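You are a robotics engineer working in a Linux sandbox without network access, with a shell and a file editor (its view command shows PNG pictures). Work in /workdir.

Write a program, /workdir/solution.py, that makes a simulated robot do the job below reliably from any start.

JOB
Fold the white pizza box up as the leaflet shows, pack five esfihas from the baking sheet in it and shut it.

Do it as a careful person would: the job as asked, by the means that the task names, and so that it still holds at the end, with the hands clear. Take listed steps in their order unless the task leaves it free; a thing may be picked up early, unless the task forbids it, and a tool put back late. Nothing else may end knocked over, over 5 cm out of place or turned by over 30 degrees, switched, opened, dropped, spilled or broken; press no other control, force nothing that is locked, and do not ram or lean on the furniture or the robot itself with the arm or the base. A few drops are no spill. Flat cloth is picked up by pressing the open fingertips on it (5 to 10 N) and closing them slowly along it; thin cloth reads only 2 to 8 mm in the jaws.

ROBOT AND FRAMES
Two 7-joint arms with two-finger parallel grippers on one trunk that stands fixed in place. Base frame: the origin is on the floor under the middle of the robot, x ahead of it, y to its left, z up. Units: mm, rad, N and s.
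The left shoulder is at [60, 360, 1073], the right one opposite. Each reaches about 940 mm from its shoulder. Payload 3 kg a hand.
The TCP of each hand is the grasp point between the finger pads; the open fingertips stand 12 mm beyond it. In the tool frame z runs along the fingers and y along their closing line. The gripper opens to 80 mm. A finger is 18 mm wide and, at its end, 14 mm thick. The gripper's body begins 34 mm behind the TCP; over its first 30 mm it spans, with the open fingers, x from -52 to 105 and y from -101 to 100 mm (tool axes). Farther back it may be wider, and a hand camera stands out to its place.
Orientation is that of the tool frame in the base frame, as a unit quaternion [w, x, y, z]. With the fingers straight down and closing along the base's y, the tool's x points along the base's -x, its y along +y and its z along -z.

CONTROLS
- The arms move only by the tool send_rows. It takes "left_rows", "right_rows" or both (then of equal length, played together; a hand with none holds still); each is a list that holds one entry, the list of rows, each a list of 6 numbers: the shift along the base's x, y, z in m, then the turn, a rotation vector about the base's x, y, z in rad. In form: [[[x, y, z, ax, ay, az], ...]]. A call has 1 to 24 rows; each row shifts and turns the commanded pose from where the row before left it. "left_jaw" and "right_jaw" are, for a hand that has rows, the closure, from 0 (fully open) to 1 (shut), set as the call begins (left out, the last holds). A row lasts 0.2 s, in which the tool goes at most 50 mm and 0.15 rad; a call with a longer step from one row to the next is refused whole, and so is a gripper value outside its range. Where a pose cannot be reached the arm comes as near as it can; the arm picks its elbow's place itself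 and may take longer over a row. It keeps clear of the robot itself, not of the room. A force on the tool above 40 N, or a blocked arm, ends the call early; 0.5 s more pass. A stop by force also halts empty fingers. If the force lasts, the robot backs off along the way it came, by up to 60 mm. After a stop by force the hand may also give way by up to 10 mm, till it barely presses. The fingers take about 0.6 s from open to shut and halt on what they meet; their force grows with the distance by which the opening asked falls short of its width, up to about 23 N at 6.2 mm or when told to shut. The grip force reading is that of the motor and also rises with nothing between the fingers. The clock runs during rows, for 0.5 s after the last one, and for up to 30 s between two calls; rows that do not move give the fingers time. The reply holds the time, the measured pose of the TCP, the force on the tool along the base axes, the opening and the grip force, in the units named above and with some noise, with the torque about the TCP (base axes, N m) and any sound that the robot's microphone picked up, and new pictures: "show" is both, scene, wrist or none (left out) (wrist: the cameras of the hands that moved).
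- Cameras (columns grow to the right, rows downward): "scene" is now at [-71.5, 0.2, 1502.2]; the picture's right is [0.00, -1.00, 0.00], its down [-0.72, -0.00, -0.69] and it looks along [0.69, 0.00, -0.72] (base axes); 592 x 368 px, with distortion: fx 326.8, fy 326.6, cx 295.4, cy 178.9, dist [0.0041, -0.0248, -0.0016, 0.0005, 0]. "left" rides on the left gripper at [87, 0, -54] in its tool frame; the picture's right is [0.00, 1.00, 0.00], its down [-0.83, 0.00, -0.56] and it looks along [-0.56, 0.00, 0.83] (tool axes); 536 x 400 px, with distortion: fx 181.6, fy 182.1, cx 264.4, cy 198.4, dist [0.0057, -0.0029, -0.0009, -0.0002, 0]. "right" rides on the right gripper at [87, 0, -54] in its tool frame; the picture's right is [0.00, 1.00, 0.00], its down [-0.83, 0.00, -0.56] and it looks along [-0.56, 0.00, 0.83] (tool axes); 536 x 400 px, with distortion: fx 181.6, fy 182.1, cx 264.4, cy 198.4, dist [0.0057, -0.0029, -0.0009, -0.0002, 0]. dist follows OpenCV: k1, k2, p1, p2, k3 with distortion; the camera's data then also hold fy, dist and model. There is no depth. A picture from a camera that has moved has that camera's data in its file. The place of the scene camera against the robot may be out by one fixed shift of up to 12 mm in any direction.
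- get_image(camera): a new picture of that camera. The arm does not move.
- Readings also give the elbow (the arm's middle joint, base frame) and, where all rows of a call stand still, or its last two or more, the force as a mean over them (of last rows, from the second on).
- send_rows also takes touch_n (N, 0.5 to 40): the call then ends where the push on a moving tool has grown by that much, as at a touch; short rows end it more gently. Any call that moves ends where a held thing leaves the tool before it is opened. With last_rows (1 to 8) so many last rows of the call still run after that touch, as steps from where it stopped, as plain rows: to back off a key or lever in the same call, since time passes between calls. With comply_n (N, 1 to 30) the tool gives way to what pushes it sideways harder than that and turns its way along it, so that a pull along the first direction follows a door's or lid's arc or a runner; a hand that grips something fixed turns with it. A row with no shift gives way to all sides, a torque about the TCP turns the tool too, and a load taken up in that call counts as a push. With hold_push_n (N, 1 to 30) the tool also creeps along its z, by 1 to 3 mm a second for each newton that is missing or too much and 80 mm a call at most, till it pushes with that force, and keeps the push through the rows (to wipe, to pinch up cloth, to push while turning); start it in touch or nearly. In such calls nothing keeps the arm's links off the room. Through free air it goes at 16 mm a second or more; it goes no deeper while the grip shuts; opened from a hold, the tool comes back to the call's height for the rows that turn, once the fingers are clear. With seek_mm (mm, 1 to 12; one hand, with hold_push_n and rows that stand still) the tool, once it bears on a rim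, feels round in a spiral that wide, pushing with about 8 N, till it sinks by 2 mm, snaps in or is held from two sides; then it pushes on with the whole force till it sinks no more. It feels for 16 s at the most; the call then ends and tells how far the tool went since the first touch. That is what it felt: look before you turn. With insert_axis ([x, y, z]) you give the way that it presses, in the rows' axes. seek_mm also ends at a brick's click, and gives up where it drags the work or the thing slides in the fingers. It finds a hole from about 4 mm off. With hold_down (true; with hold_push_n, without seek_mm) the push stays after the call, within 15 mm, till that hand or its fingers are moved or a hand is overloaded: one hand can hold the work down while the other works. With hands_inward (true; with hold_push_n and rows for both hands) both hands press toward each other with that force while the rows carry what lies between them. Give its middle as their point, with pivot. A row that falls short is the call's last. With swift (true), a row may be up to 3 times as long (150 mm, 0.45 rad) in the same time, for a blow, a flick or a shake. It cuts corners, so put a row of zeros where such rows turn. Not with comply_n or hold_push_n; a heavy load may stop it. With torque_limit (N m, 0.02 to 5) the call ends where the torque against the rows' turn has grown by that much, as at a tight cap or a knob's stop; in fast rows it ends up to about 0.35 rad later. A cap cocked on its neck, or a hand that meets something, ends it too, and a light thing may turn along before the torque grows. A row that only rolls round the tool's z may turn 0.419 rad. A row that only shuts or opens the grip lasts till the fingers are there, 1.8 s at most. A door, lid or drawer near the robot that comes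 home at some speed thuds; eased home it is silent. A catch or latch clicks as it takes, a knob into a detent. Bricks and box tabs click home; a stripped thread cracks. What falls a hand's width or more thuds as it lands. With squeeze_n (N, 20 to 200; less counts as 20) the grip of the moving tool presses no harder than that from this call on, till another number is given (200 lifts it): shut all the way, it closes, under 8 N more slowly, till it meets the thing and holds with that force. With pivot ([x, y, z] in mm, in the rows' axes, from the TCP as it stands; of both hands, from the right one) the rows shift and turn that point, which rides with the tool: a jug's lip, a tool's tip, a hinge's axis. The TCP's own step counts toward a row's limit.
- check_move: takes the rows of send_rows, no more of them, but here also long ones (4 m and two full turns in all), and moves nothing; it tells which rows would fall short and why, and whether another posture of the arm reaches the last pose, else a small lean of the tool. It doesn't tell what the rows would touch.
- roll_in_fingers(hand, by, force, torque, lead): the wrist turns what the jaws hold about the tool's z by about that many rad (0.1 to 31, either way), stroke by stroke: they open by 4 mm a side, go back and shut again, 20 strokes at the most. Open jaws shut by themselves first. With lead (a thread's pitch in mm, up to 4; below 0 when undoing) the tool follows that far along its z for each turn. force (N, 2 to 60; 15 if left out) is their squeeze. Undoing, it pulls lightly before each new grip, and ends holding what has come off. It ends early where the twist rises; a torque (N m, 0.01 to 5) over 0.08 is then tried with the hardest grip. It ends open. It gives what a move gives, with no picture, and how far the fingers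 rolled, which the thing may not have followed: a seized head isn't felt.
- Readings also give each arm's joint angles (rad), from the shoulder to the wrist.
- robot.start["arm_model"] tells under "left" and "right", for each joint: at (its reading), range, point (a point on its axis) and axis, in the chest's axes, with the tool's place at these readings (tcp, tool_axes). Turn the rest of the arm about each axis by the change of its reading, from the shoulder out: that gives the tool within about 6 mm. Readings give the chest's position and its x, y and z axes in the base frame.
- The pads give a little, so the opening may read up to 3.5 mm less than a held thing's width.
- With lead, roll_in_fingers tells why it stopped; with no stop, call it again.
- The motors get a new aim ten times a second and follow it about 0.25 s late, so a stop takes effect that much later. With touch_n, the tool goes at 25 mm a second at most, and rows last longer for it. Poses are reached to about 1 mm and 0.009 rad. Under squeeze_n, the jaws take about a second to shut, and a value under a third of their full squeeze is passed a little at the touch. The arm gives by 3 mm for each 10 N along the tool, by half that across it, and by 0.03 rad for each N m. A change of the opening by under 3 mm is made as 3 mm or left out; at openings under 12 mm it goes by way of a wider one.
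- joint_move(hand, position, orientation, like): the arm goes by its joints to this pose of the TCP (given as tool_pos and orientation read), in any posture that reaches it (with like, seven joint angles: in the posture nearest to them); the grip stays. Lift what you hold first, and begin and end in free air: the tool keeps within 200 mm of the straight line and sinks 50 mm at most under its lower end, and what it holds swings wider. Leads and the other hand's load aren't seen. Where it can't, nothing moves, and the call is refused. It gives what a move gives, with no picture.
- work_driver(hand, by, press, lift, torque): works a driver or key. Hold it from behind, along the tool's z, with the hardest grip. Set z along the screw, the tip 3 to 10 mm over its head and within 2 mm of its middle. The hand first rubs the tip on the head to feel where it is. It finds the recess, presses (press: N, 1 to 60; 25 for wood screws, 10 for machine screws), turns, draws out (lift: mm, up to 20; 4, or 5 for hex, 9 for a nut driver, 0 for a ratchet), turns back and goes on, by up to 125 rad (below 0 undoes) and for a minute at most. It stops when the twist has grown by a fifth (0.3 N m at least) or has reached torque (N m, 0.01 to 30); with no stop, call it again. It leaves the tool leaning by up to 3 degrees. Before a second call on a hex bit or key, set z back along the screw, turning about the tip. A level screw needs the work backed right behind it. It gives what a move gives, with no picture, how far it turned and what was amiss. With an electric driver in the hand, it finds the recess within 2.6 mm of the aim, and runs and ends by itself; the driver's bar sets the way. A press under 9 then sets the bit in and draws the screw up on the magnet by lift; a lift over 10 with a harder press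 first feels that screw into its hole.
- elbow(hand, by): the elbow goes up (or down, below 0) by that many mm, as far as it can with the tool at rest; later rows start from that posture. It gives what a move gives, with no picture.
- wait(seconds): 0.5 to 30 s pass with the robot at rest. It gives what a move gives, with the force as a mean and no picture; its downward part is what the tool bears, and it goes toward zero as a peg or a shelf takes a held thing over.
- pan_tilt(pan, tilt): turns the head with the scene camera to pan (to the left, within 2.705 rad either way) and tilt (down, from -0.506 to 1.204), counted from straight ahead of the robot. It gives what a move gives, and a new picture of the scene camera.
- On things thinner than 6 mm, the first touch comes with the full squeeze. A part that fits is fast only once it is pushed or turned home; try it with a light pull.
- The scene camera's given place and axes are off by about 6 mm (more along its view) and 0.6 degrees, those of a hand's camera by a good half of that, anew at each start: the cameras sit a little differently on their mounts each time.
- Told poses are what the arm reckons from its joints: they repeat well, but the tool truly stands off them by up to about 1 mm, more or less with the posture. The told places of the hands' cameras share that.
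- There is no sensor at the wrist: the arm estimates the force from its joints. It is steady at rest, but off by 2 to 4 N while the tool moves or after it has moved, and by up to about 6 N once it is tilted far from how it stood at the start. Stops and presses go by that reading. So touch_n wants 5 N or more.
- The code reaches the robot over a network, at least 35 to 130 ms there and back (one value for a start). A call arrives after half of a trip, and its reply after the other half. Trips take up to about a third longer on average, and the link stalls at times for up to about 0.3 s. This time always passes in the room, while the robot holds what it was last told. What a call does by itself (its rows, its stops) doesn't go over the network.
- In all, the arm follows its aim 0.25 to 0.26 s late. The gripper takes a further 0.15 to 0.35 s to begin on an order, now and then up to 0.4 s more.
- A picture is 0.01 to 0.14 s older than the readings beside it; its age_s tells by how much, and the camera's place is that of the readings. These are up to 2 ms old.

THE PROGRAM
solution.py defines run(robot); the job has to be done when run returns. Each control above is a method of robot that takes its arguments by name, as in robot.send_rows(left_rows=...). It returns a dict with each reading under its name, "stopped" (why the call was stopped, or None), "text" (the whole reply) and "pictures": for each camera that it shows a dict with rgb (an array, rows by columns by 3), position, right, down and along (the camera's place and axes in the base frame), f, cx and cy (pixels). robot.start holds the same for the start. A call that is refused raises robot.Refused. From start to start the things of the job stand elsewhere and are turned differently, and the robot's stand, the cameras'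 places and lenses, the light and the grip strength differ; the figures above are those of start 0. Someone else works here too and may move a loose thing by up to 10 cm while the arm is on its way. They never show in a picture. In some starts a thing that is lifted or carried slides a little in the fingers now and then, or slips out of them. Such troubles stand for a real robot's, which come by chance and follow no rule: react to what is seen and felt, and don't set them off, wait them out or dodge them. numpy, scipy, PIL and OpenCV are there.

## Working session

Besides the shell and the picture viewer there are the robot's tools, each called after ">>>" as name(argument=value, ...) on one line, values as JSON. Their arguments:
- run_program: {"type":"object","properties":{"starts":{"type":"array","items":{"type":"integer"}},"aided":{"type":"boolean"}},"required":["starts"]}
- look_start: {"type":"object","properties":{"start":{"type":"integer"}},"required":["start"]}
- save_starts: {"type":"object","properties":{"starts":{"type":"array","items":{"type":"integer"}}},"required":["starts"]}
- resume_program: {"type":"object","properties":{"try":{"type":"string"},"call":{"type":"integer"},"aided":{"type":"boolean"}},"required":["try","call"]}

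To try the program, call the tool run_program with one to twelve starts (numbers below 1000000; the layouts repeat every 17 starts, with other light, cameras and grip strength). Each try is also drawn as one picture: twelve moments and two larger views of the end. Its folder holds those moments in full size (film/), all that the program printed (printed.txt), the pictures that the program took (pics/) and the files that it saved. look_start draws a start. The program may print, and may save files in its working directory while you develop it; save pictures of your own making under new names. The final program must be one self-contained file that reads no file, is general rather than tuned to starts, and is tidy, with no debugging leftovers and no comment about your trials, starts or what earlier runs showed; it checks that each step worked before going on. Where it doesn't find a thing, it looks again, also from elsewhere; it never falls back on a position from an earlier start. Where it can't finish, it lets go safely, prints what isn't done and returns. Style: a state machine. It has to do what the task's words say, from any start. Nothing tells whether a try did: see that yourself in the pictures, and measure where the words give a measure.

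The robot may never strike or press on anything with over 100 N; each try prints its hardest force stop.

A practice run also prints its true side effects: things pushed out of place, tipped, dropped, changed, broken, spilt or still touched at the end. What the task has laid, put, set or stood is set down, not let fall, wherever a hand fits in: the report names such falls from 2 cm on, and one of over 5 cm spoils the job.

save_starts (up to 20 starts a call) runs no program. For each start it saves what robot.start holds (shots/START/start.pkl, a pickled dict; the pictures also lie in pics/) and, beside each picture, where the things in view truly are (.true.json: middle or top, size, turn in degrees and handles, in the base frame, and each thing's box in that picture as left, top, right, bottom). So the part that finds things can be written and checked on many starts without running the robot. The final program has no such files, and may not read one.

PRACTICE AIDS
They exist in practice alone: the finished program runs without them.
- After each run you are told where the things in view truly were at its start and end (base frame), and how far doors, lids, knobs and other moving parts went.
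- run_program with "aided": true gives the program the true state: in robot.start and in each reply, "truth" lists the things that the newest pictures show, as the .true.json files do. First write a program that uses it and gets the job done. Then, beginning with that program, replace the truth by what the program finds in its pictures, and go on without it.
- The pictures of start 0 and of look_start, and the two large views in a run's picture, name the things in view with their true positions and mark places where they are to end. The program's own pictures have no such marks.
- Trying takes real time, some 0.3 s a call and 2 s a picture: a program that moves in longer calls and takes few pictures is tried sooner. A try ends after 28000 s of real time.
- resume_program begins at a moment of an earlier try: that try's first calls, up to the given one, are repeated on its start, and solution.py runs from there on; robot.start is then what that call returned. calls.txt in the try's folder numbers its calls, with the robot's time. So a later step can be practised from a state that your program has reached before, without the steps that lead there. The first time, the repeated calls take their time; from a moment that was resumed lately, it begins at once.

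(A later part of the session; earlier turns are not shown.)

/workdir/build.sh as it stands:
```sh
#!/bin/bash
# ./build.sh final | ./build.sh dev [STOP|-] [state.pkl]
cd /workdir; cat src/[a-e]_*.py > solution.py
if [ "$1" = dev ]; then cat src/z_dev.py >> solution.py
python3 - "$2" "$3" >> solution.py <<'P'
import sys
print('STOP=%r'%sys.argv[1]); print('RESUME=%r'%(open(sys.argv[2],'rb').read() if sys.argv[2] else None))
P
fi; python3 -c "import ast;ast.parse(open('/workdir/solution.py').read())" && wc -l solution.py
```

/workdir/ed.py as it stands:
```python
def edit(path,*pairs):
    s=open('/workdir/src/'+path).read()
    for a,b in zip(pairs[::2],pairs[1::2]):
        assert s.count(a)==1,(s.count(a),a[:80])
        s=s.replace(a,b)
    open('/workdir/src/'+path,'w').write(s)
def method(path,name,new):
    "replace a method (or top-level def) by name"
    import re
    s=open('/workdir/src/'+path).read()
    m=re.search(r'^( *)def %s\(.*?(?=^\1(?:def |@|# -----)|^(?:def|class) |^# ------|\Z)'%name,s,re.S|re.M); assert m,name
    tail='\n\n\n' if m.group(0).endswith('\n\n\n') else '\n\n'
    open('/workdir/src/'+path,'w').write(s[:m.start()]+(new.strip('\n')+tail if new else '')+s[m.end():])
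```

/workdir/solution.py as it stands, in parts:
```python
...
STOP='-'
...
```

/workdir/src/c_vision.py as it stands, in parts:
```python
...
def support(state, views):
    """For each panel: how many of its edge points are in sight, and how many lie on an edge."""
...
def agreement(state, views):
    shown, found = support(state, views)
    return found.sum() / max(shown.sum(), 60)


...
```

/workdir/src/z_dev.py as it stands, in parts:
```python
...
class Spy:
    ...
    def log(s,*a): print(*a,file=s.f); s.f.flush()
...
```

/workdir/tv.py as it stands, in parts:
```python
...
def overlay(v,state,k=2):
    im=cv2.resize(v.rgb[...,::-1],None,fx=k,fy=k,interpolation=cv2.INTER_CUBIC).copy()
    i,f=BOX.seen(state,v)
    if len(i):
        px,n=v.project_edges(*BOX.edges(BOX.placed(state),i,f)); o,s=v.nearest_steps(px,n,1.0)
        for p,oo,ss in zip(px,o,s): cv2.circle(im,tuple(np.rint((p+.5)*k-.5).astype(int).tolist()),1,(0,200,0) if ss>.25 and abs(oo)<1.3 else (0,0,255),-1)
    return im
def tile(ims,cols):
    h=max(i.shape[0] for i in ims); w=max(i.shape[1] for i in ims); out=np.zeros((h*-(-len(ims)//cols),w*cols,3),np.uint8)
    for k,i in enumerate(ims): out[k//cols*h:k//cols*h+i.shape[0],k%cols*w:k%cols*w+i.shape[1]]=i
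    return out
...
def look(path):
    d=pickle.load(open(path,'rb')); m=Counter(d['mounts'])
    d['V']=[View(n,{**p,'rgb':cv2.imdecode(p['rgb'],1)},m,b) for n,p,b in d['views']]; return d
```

>>> run_program(starts=[13,0], aided=true)

```text
start 13: the program ran to its end; ended at 372 s after 184 calls; force stops 0; side effects: esfiha box front is still touched; esfiha box inner is still touched; picture: runs/067_start13/film.png
truly, at the start (base frame, mm): white pizza box middle [590.0, 247.0, 741.0], turned -6.0 degrees; esfiha middle [684.0, -195.0, 753.0], turned 75.0 degrees; white pizza box inside top [590.0, 249.0, 743.0], turned -6.0 degrees; esfiha middle [604.0, -242.0, 753.0], turned 5.0 degrees; esfiha middle [589.0, -78.0, 753.0], turned -75.0 degrees; esfiha middle [596.0, -160.0, 753.0], turned 145.0 degrees; esfiha middle [676.0, -110.0, 753.0], turned -145.0 degrees; white pizza box back wall middle [603.0, 369.0, 741.0], turned to -0.0 degrees (shut 90.0, open 0.0); white pizza box left side middle [473.0, 260.0, 741.0], turned to 0.0 degrees (shut 90.0, open 0.0); baking sheet middle [638.0, -156.0, 745.0], turned 5.0 degrees; white pizza box right side middle [706.0, 234.0, 741.0], turned to 0.0 degrees (shut 90.0, open 0.0); white pizza box left back ear middle [487.0, 381.0, 741.0], turned to 0.0 degrees (shut 90.0, open 0.0); white pizza box front wall middle [576.0, 126.0, 741.0], turned to -0.0 degrees (shut 90.0, open 0.0); white pizza box right back ear middle [719.0, 355.0, 741.0], turned to 0.0 degrees (shut 90.0, open 0.0); white pizza box wall top middle [573.0, 102.0, 741.0], turned to 0.0 degrees (shut 90.0, open 0.0); white pizza box left front ear middle [460.0, 137.0, 741.0], turned to 0.0 degrees (shut 90.0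, open 0.0)
truly, at the end (base frame, mm): white pizza box middle [598.0, 202.0, 741.0], turned -15.0 degrees; esfiha middle [684.0, -195.0, 753.0], turned 75.0 degrees; white pizza box inside top [598.0, 204.0, 743.0], turned -15.0 degrees; esfiha middle [604.0, -242.0, 753.0], turned 5.0 degrees; esfiha middle [589.0, -78.0, 753.0], turned -75.0 degrees; esfiha middle [596.0, -160.0, 753.0], turned 145.0 degrees; esfiha middle [676.0, -110.0, 753.0], turned -145.0 degrees; white pizza box left front ear middle [503.0, 126.0, 763.0], turned to 89.5 degrees (shut 90.0, open 0.0); white pizza box inner wall middle [573.0, 110.0, 763.0], turned to 99.4 degrees (shut 90.0, open 0.0); white pizza box front wall middle [572.0, 104.0, 762.0], turned to 89.6 degrees (shut 90.0, open 0.0); white pizza box wall top middle [572.0, 107.0, 783.0], turned to 81.2 degrees (shut 90.0, open 0.0); white pizza box left side middle [504.0, 227.0, 762.0], turned to 88.5 degrees (shut 90.0, open 0.0); white pizza box right side middle [692.0, 177.0, 762.0], turned to 88.4 degrees (shut 90.0, open 0.0); white pizza box lid flap middle [675.0, 490.0, 896.0], turned to 1.2 degrees (shut 90.0, open 0.0); white pizza box left back ear middle [552.0, 317.0, 762.0], turned to 87.1 degrees (shut 90.0, open 0.0); white pizza box right lid wing middle [748.0, 375.0, 836.0], turned to 56.3 degrees (shut 90.0, open 0.0)
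truly, parts that move: white pizza box back wall turns from 90 (shut) to 0 (open) degrees: -0 at the start, -3.5 to 90.6 on the way, 30.8 at the end; white pizza box left side turns from 90 (shut) to 0 (open) degrees: 0 at the start, 0 to 140.8 on the way, 88.5 at the end; white pizza box right side turns from 90 (shut) to 0 (open) degrees: 0 at the start, 0 to 90.1 on the way, 88.4 at the end; white pizza box left back ear turns from 90 (shut) to 0 (open) degrees: 0 at the start, -8.9 to 169.3 on the way, 87.1 at the end; white pizza box front wall turns from 90 (shut) to 0 (open) degrees: -0 at the start, -0 to 91.6 on the way, 89.6 at the end; white pizza box right back ear turns from 90 (shut) to 0 (open) degrees: 0 at the start, 0 to 164.9 on the way, 83.7 at the end; white pizza box wall top turns from 90 (shut) to 0 (open) degrees: 0 at the start, 0 to 98 on the way, 81.2 at the end; white pizza box left front ear turns from 90 (shut) to 0 (open) degrees: 0 at the start, -8.7 to 172 on the way, 89.5 at the end
SETBACK wings 184 the box is not seen where it should be

start 0: the program ran to its end; ended at 124 s after 51 calls; force stops 0; side effects: esfiha box left side is still touched; picture: runs/067_start0/film.png
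truly, at the start (base frame, mm): white pizza box middle [637.0, 195.0, 741.0], turned -17.0 degrees; esfiha middle [691.0, -175.0, 753.0], turned -85.0 degrees; white pizza box inside top [638.0, 197.0, 743.0], turned -17.0 degrees; esfiha middle [749.0, -117.0, 753.0], turned 135.0 degrees; esfiha middle [662.0, -85.0, 753.0], turned -155.0 degrees; esfiha middle [601.0, -145.0, 753.0], turned -15.0 degrees; esfiha middle [632.0, -233.0, 753.0], turned 55.0 degrees; white pizza box left side middle [525.0, 230.0, 741.0], turned to 0.0 degrees (shut 90.0, open 0.0); white pizza box back wall middle [674.0, 312.0, 741.0], turned to -0.0 degrees (shut 90.0, open 0.0); white pizza box left back ear middle [562.0, 346.0, 741.0], turned to 0.0 degrees (shut 90.0, open 0.0); baking sheet middle [661.0, -145.0, 745.0], turned 135.0 degrees; white pizza box right side middle [749.0, 160.0, 741.0], turned to 0.0 degrees (shut 90.0, open 0.0); white pizza box front wall middle [601.0, 78.0, 741.0], turned to -0.0 degrees (shut 90.0, open 0.0); white pizza box right back ear middle [785.0, 276.0, 741.0], turned to 0.0 degrees (shut 90.0, open 0.0); white pizza box left front ear middle [489.0, 112.0, 741.0], turned to 0.0 degrees (shut 90.0, open 0.0); white pizza box lid middle [709.0, 423.0, 741.0], turned to 0.0 degrees (shut 90.0, open 0.0)
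truly, at the end (base frame, mm): white pizza box middle [591.0, 218.0, 742.0], turned 45.0 degrees; esfiha middle [691.0, -175.0, 753.0], turned -85.0 degrees; white pizza box inside top [590.0, 219.0, 744.0], turned 45.0 degrees; esfiha middle [749.0, -117.0, 753.0], turned 135.0 degrees; esfiha middle [662.0, -85.0, 753.0], turned -155.0 degrees; esfiha middle [601.0, -145.0, 753.0], turned -15.0 degrees; esfiha middle [632.0, -233.0, 753.0], turned 55.0 degrees; white pizza box left side middle [514.0, 142.0, 759.0], turned to 56.3 degrees (shut 90.0, open 0.0); white pizza box right front ear middle [755.0, 207.0, 759.0], turned to 0.5 degrees (shut 90.0, open 0.0); white pizza box left back ear middle [429.0, 229.0, 758.0], turned to 0.0 degrees (shut 90.0, open 0.0); white pizza box left front ear middle [601.0, 54.0, 760.0], turned to 0.0 degrees (shut 90.0, open 0.0); white pizza box right side middle [669.0, 295.0, 758.0], turned to 51.0 degrees (shut 90.0, open 0.0); white pizza box back wall middle [505.0, 305.0, 741.0], turned to 0.3 degrees (shut 90.0, open 0.0); white pizza box front wall middle [677.0, 131.0, 743.0], turned to 0.6 degrees (shut 90.0, open 0.0); white pizza box wall top middle [694.0, 114.0, 743.0], turned to -0.0 degrees (shut 90.0, open 0.0); white pizza box inner wall middle [710.0, 98.0, 744.0], turned to -0.0 degrees (shut 90.0, open 0.0)
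truly, parts that move: white pizza box left side turns from 90 (shut) to 0 (open) degrees: 0 at the start, 0 to 57.6 on the way, 56.3 at the end; white pizza box back wall turns from 90 (shut) to 0 (open) degrees: -0 at the start, -3.2 to 0.3 on the way, 0.3 at the end; white pizza box left back ear turns from 90 (shut) to 0 (open) degrees: 0 at the start, 0 to 0 on the way, 0 at the end; white pizza box right side turns from 90 (shut) to 0 (open) degrees: 0 at the start, 0 to 60.6 on the way, 51 at the end; white pizza box front wall turns from 90 (shut) to 0 (open) degrees: -0 at the start, -0 to 0.6 on the way, 0.6 at the end; white pizza box right back ear turns from 90 (shut) to 0 (open) degrees: 0 at the start, 0 to 167.8 on the way, 86.4 at the end; white pizza box left front ear turns from 90 (shut) to 0 (open) degrees: 0 at the start, 0 to 0 on the way, 0 at the end; white pizza box lid turns from 90 (shut) to 0 (open) degrees: 0 at the start, 0 to 0 on the way, -0 at the end
SETBACK far_ears 51 the left hand fell short of its aim
```

```bash
cd /workdir; for s in 13 0; do grep -v "^  " runs/067_start$s/log.txt | cut -c1-170; tail -12 runs/067_start$s/log.txt | grep "^  " | cut -c1-250; done
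```

```text
STATE survey at call 0 t=0 table 740.0 edge None sheet None clock 22:03
STATE overhang at call 4 t=2 table 740.0 edge [412.   -0.3] sheet [ 640.  -159.     5.2] clock 22:27
LOOK 7 err [ 1.8 -0.4  0.3 -0.5] agr 0.79 n2 1s 
STATE calibrate at call 14 t=35 table 740.3 edge [412.   -0.3] sheet [ 640.  -159.     5.2] clock 23:16
LOOK 17 err [ 1.3 -0.4 -0.4 -0.3] agr 0.83 n2 1s 
LOOK 21 err [-1.9  1.2 -0.4  0.1] agr 0.58 n2 2s 
LOOK 24 err [-0.5  1.1 -0.4  0.2] agr 0.71 n2 2s 
MOUNTS [-1.9  2.1  8.3 -0.6  0.6  0.4] [ 1.   0.  -4.6 -0.1  0.4 -0.5] [-0.4 -1.7 -3.9  0.1  0.4 -0.7]
STATE overhang at call 25 t=50 table 740.3 edge [408.9   0.1] sheet [ 635.4 -156.     4.5] clock 24:01
LOOK 28 err [ 0.   0.8 -0.4  0.4] agr 0.80 n2 2s 
STATE calibrate at call 35 t=77 table 740.2 edge [408.9   0.1] sheet [ 635.4 -156.     4.5] clock 24:33
LOOK 38 err [ 0.2 -0.3 -0.5  0.5] agr 0.74 n2 2s 
MOUNTS [-1.9  2.1  8.3 -0.6  0.6  0.4] [ 1.   0.  -4.6 -0.1  0.4 -0.5] [-0.4 -1.7 -3.9  0.1  0.4 -0.7]
STATE overhang at call 38 t=80 table 740.2 edge [408.9   0.1] sheet [ 635.4 -156.     4.5] clock 24:42
STATE near_side at call 38 t=80 table 740.2 edge [408.9   0.1] sheet [ 635.4 -156.     4.5] clock 24:42
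LOOK 41 err [-0.1 -0.6 -0.5  0.4] agr 0.81 n2 2s 
STATE far_side at call 44 t=96 table 740.2 edge [408.9   0.1] sheet [ 635.4 -156.     4.5] clock 25:10
LOOK 48 err [ 0.7  0.8 -0.9 -0. ] agr 0.84 n2 2s 
LOOK 57 err [-1.2  0.4  0.5  0.2] agr 0.71 n2 4s FS 53/56 
STATE far_ears at call 57 t=122 table 740.2 edge [408.9   0.1] sheet [ 635.4 -156.     4.5] clock 26:32
LOOK 68 err [ 0.2 -0.2  0.5 -0.2] agr 0.69 n2 5s FS 49/51 NS 62/56 FFE 80/83 FBE 85/84 
STATE near_ears at call 68 t=146 table 740.2 edge [408.9   0.1] sheet [ 635.4 -156.     4.5] clock 27:41
LOOK 79 err [-0.1 -0.4  0.5  0.1] agr 0.62 n2 4s NS 56/55 FBE 77/84 
LOOK 97 err [ 0.5 -0.8  0.5 -0.4] agr 0.59 n2 6s NS 79/76 NFE 94/91 FBE 76/84 NBE 86/87 
STATE front_wall at call 97 t=200 table 740.2 edge [408.9   0.1] sheet [ 635.4 -156.     4.5] clock 29:56
LOOK 110 err [-0.5 -2.8  0.5 -0.4] agr 0.64 n2 4s FBE 74/84 FW 36/32 
STATE roll_over at call 110 t=222 table 740.2 edge [408.9   0.1] sheet [ 635.4 -156.     4.5] clock 30:56
STATE lock_tabs at call 119 t=244 table 740.2 edge [408.9   0.1] sheet [ 635.4 -156.     4.5] clock 31:49
LOOK 133 err [2.9 0.5 0.5 1. ] agr 0.54 n2 3s FW 89/89 
STATE back_wall at call 133 t=262 table 740.2 edge [408.9   0.1] sheet [ 635.4 -156.     4.5] clock 32:39
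LOOK 146 err [3.  0.6 0.5 1.2] agr 0.51 n3 7s WT 87/81 
LOOK 160 err [3.6 0.2 0.5 0.3] agr 0.45 n3 11s FBE 80/90? WT 89/81 BW 31/32? LID 10/9 
STATE wings at call 160 t=312 table 740.2 edge [408.9   0.1] sheet [ 635.4 -156.     4.5] clock 35:05
LOOK 168 err [0.  0.2 0.5 0.1] agr 0.49 n3 9s FBE 80/90? WT 93/81 IW 108/100 BW 31/32 LID 9/9 
LOOK 184 err [ 0.3 -0.1  0.5  0.1] agr 0.37 n3 12s WT 92/81 IW 107/99 BW 31/31? LID 8/9? 
SETBACK wings the box is not seen where it should be
END 184 
  173 wings:1285 L[ 98 211 106] F[0 0 0] g2.7/28 | LID=9 FWg=66 box 557 200 741 y30 t0  
  174 wings:1286 L[ 98 212 104] F[0 0 1] g39.8/0 | FWg=56  
  175 wings:1287 L[104 166 227] F[-1  1  0] g39.8/0 |   
  176 hover:849 L[ 30 191 290] F[0 0 0] g79.6/0 |   
  177 ease:907 R[-55 -99  16] F[0 0 2] g9.4/28 | box 556 198 743 y30 t1  
  178 slide_to:949 R[-72 -50  16] F[0 0 2] g9.4/28 | box 596 202 743 y-14 t1  
  179 press:900 R[-72 -50  14] F[0 0 4] g9.4/28 |   
  180 press:901 R[-71 -50  13] F[-4 -1 20] g9.4/29 | BW=31 box 598 202 741 y-15 t0  
  181 hover:849 L[ 30 190 290] F[ 0 -1  0] g79.6/0 |   
STATE survey at call 0 t=0 table 740.0 edge None sheet None clock 22:02
STATE overhang at call 4 t=2 table 740.0 edge [458.6  -0.1] sheet [ 656.6 -145.5  137.2] clock 22:26
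LOOK 7 err [ 0.9 -1.1  0.3 -0.5] agr 0.63 n2 1s 
STATE calibrate at call 15 t=38 table 738.8 edge [458.6  -0.1] sheet [ 656.6 -145.5  137.2] clock 23:21
LOOK 18 err [ 0.5 -1.4 -1.9  0.1] agr 0.77 n2 2s 
LOOK 22 err [-0.9  5.8 -1.9 -0.1] agr 0.53 n2 1s 
LOOK 26 err [ 0.3 -1.1 -1.9  0.4] agr 0.58 n3 4s 
MOUNTS [-3.8  5.6  8.9 -0.6  0.4  0.8] [ 3.9 -3.3  1.4 -0.1 -0.3  0.2] [ 2.1  0.4 -0.8 -0.4 -0.1  0.2]
STATE overhang at call 27 t=54 table 738.8 edge [458.8  -0.4] sheet [ 659.8 -145.5  134.2] clock 24:15
STATE near_side at call 27 t=54 table 738.8 edge [458.8  -0.4] sheet [ 659.8 -145.5  134.2] clock 24:15
LOOK 30 err [-0.   1.3 -1.9 -0.1] agr 0.76 n2 1s 
STATE far_side at call 33 t=84 table 738.8 edge [458.8  -0.4] sheet [ 659.8 -145.5  134.2] clock 24:51
LOOK 37 err [ 0.8  0.2 -2.5  0. ] agr 0.86 n2 1s 
LOOK 46 err [-0.5  0.1 -1.9 -1.2] agr 0.68 n2 3s FS 53/56 NS 66/56 
STATE far_ears at call 46 t=109 table 738.8 edge [458.8  -0.4] sheet [ 659.8 -145.5  134.2] clock 26:07
SETBACK far_ears the left hand fell short of its aim
END 51 
  42 let_go:916 L[104   0  17] F[-1  1  4] g39.0/0 | FS=56 box 591 218 742 y44 t0  
  43 let_go:917 L[134   1  73] F[ 1  1 -1] g39.8/0 |   
  44 hover:849 L[ 40   0 170] F[1 2 0] g79.8/0 |   
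  47 fold_ear:1092 L[154 131  52] F[1 1 1] g0.0/18 |   
  48 fold_ear:1093 L[130 131  13] F[1 0 0] g0.0/18 |   
  49 fold_ear:1094 L[90 68 26] F[1 1 1] g0.0/18 | FS=54 FBE=168  
  50 fold_ear:1095 L[108  81  81] F[2 0 0] g0.0/18 | FS=51 FBE=86  
  51 fold_ear:1092 L[ 150 -111   72] F[ 1 -1  0] g0.0/18 |   
```

```bash
cd /workdir
cat > ov.py <<'E'
from tv import *
ims=[]
for f in sys.argv[2:]:
    d=look(f); print(f,[(v.name,round(agreement(d['box'],[v]),2),int(support(d['box'],[v])[0].sum())) for v in d['V']])
    ims+=[overlay(v,d['box'],float(sys.argv[1])) for v in d['V'][:2]]
cv2.imwrite('tmp/m.png',tile(ims,2))
E
python3 ov.py 1.5 runs/067_start13/look_133.pkl runs/067_start13/look_160.pkl runs/067_start13/look_184.pkl
```

```text
runs/067_start13/look_133.pkl [('left', np.float64(0.18), 38), ('right', np.float64(0.58), 255)]
runs/067_start13/look_160.pkl [('left', np.float64(0.35), 219), ('right', np.float64(0.61), 61), ('scene', np.float64(0.53), 142)]
runs/067_start13/look_184.pkl [('left', np.float64(0.2), 210), ('right', np.float64(0.69), 69), ('scene', np.float64(0.47), 130)]
```

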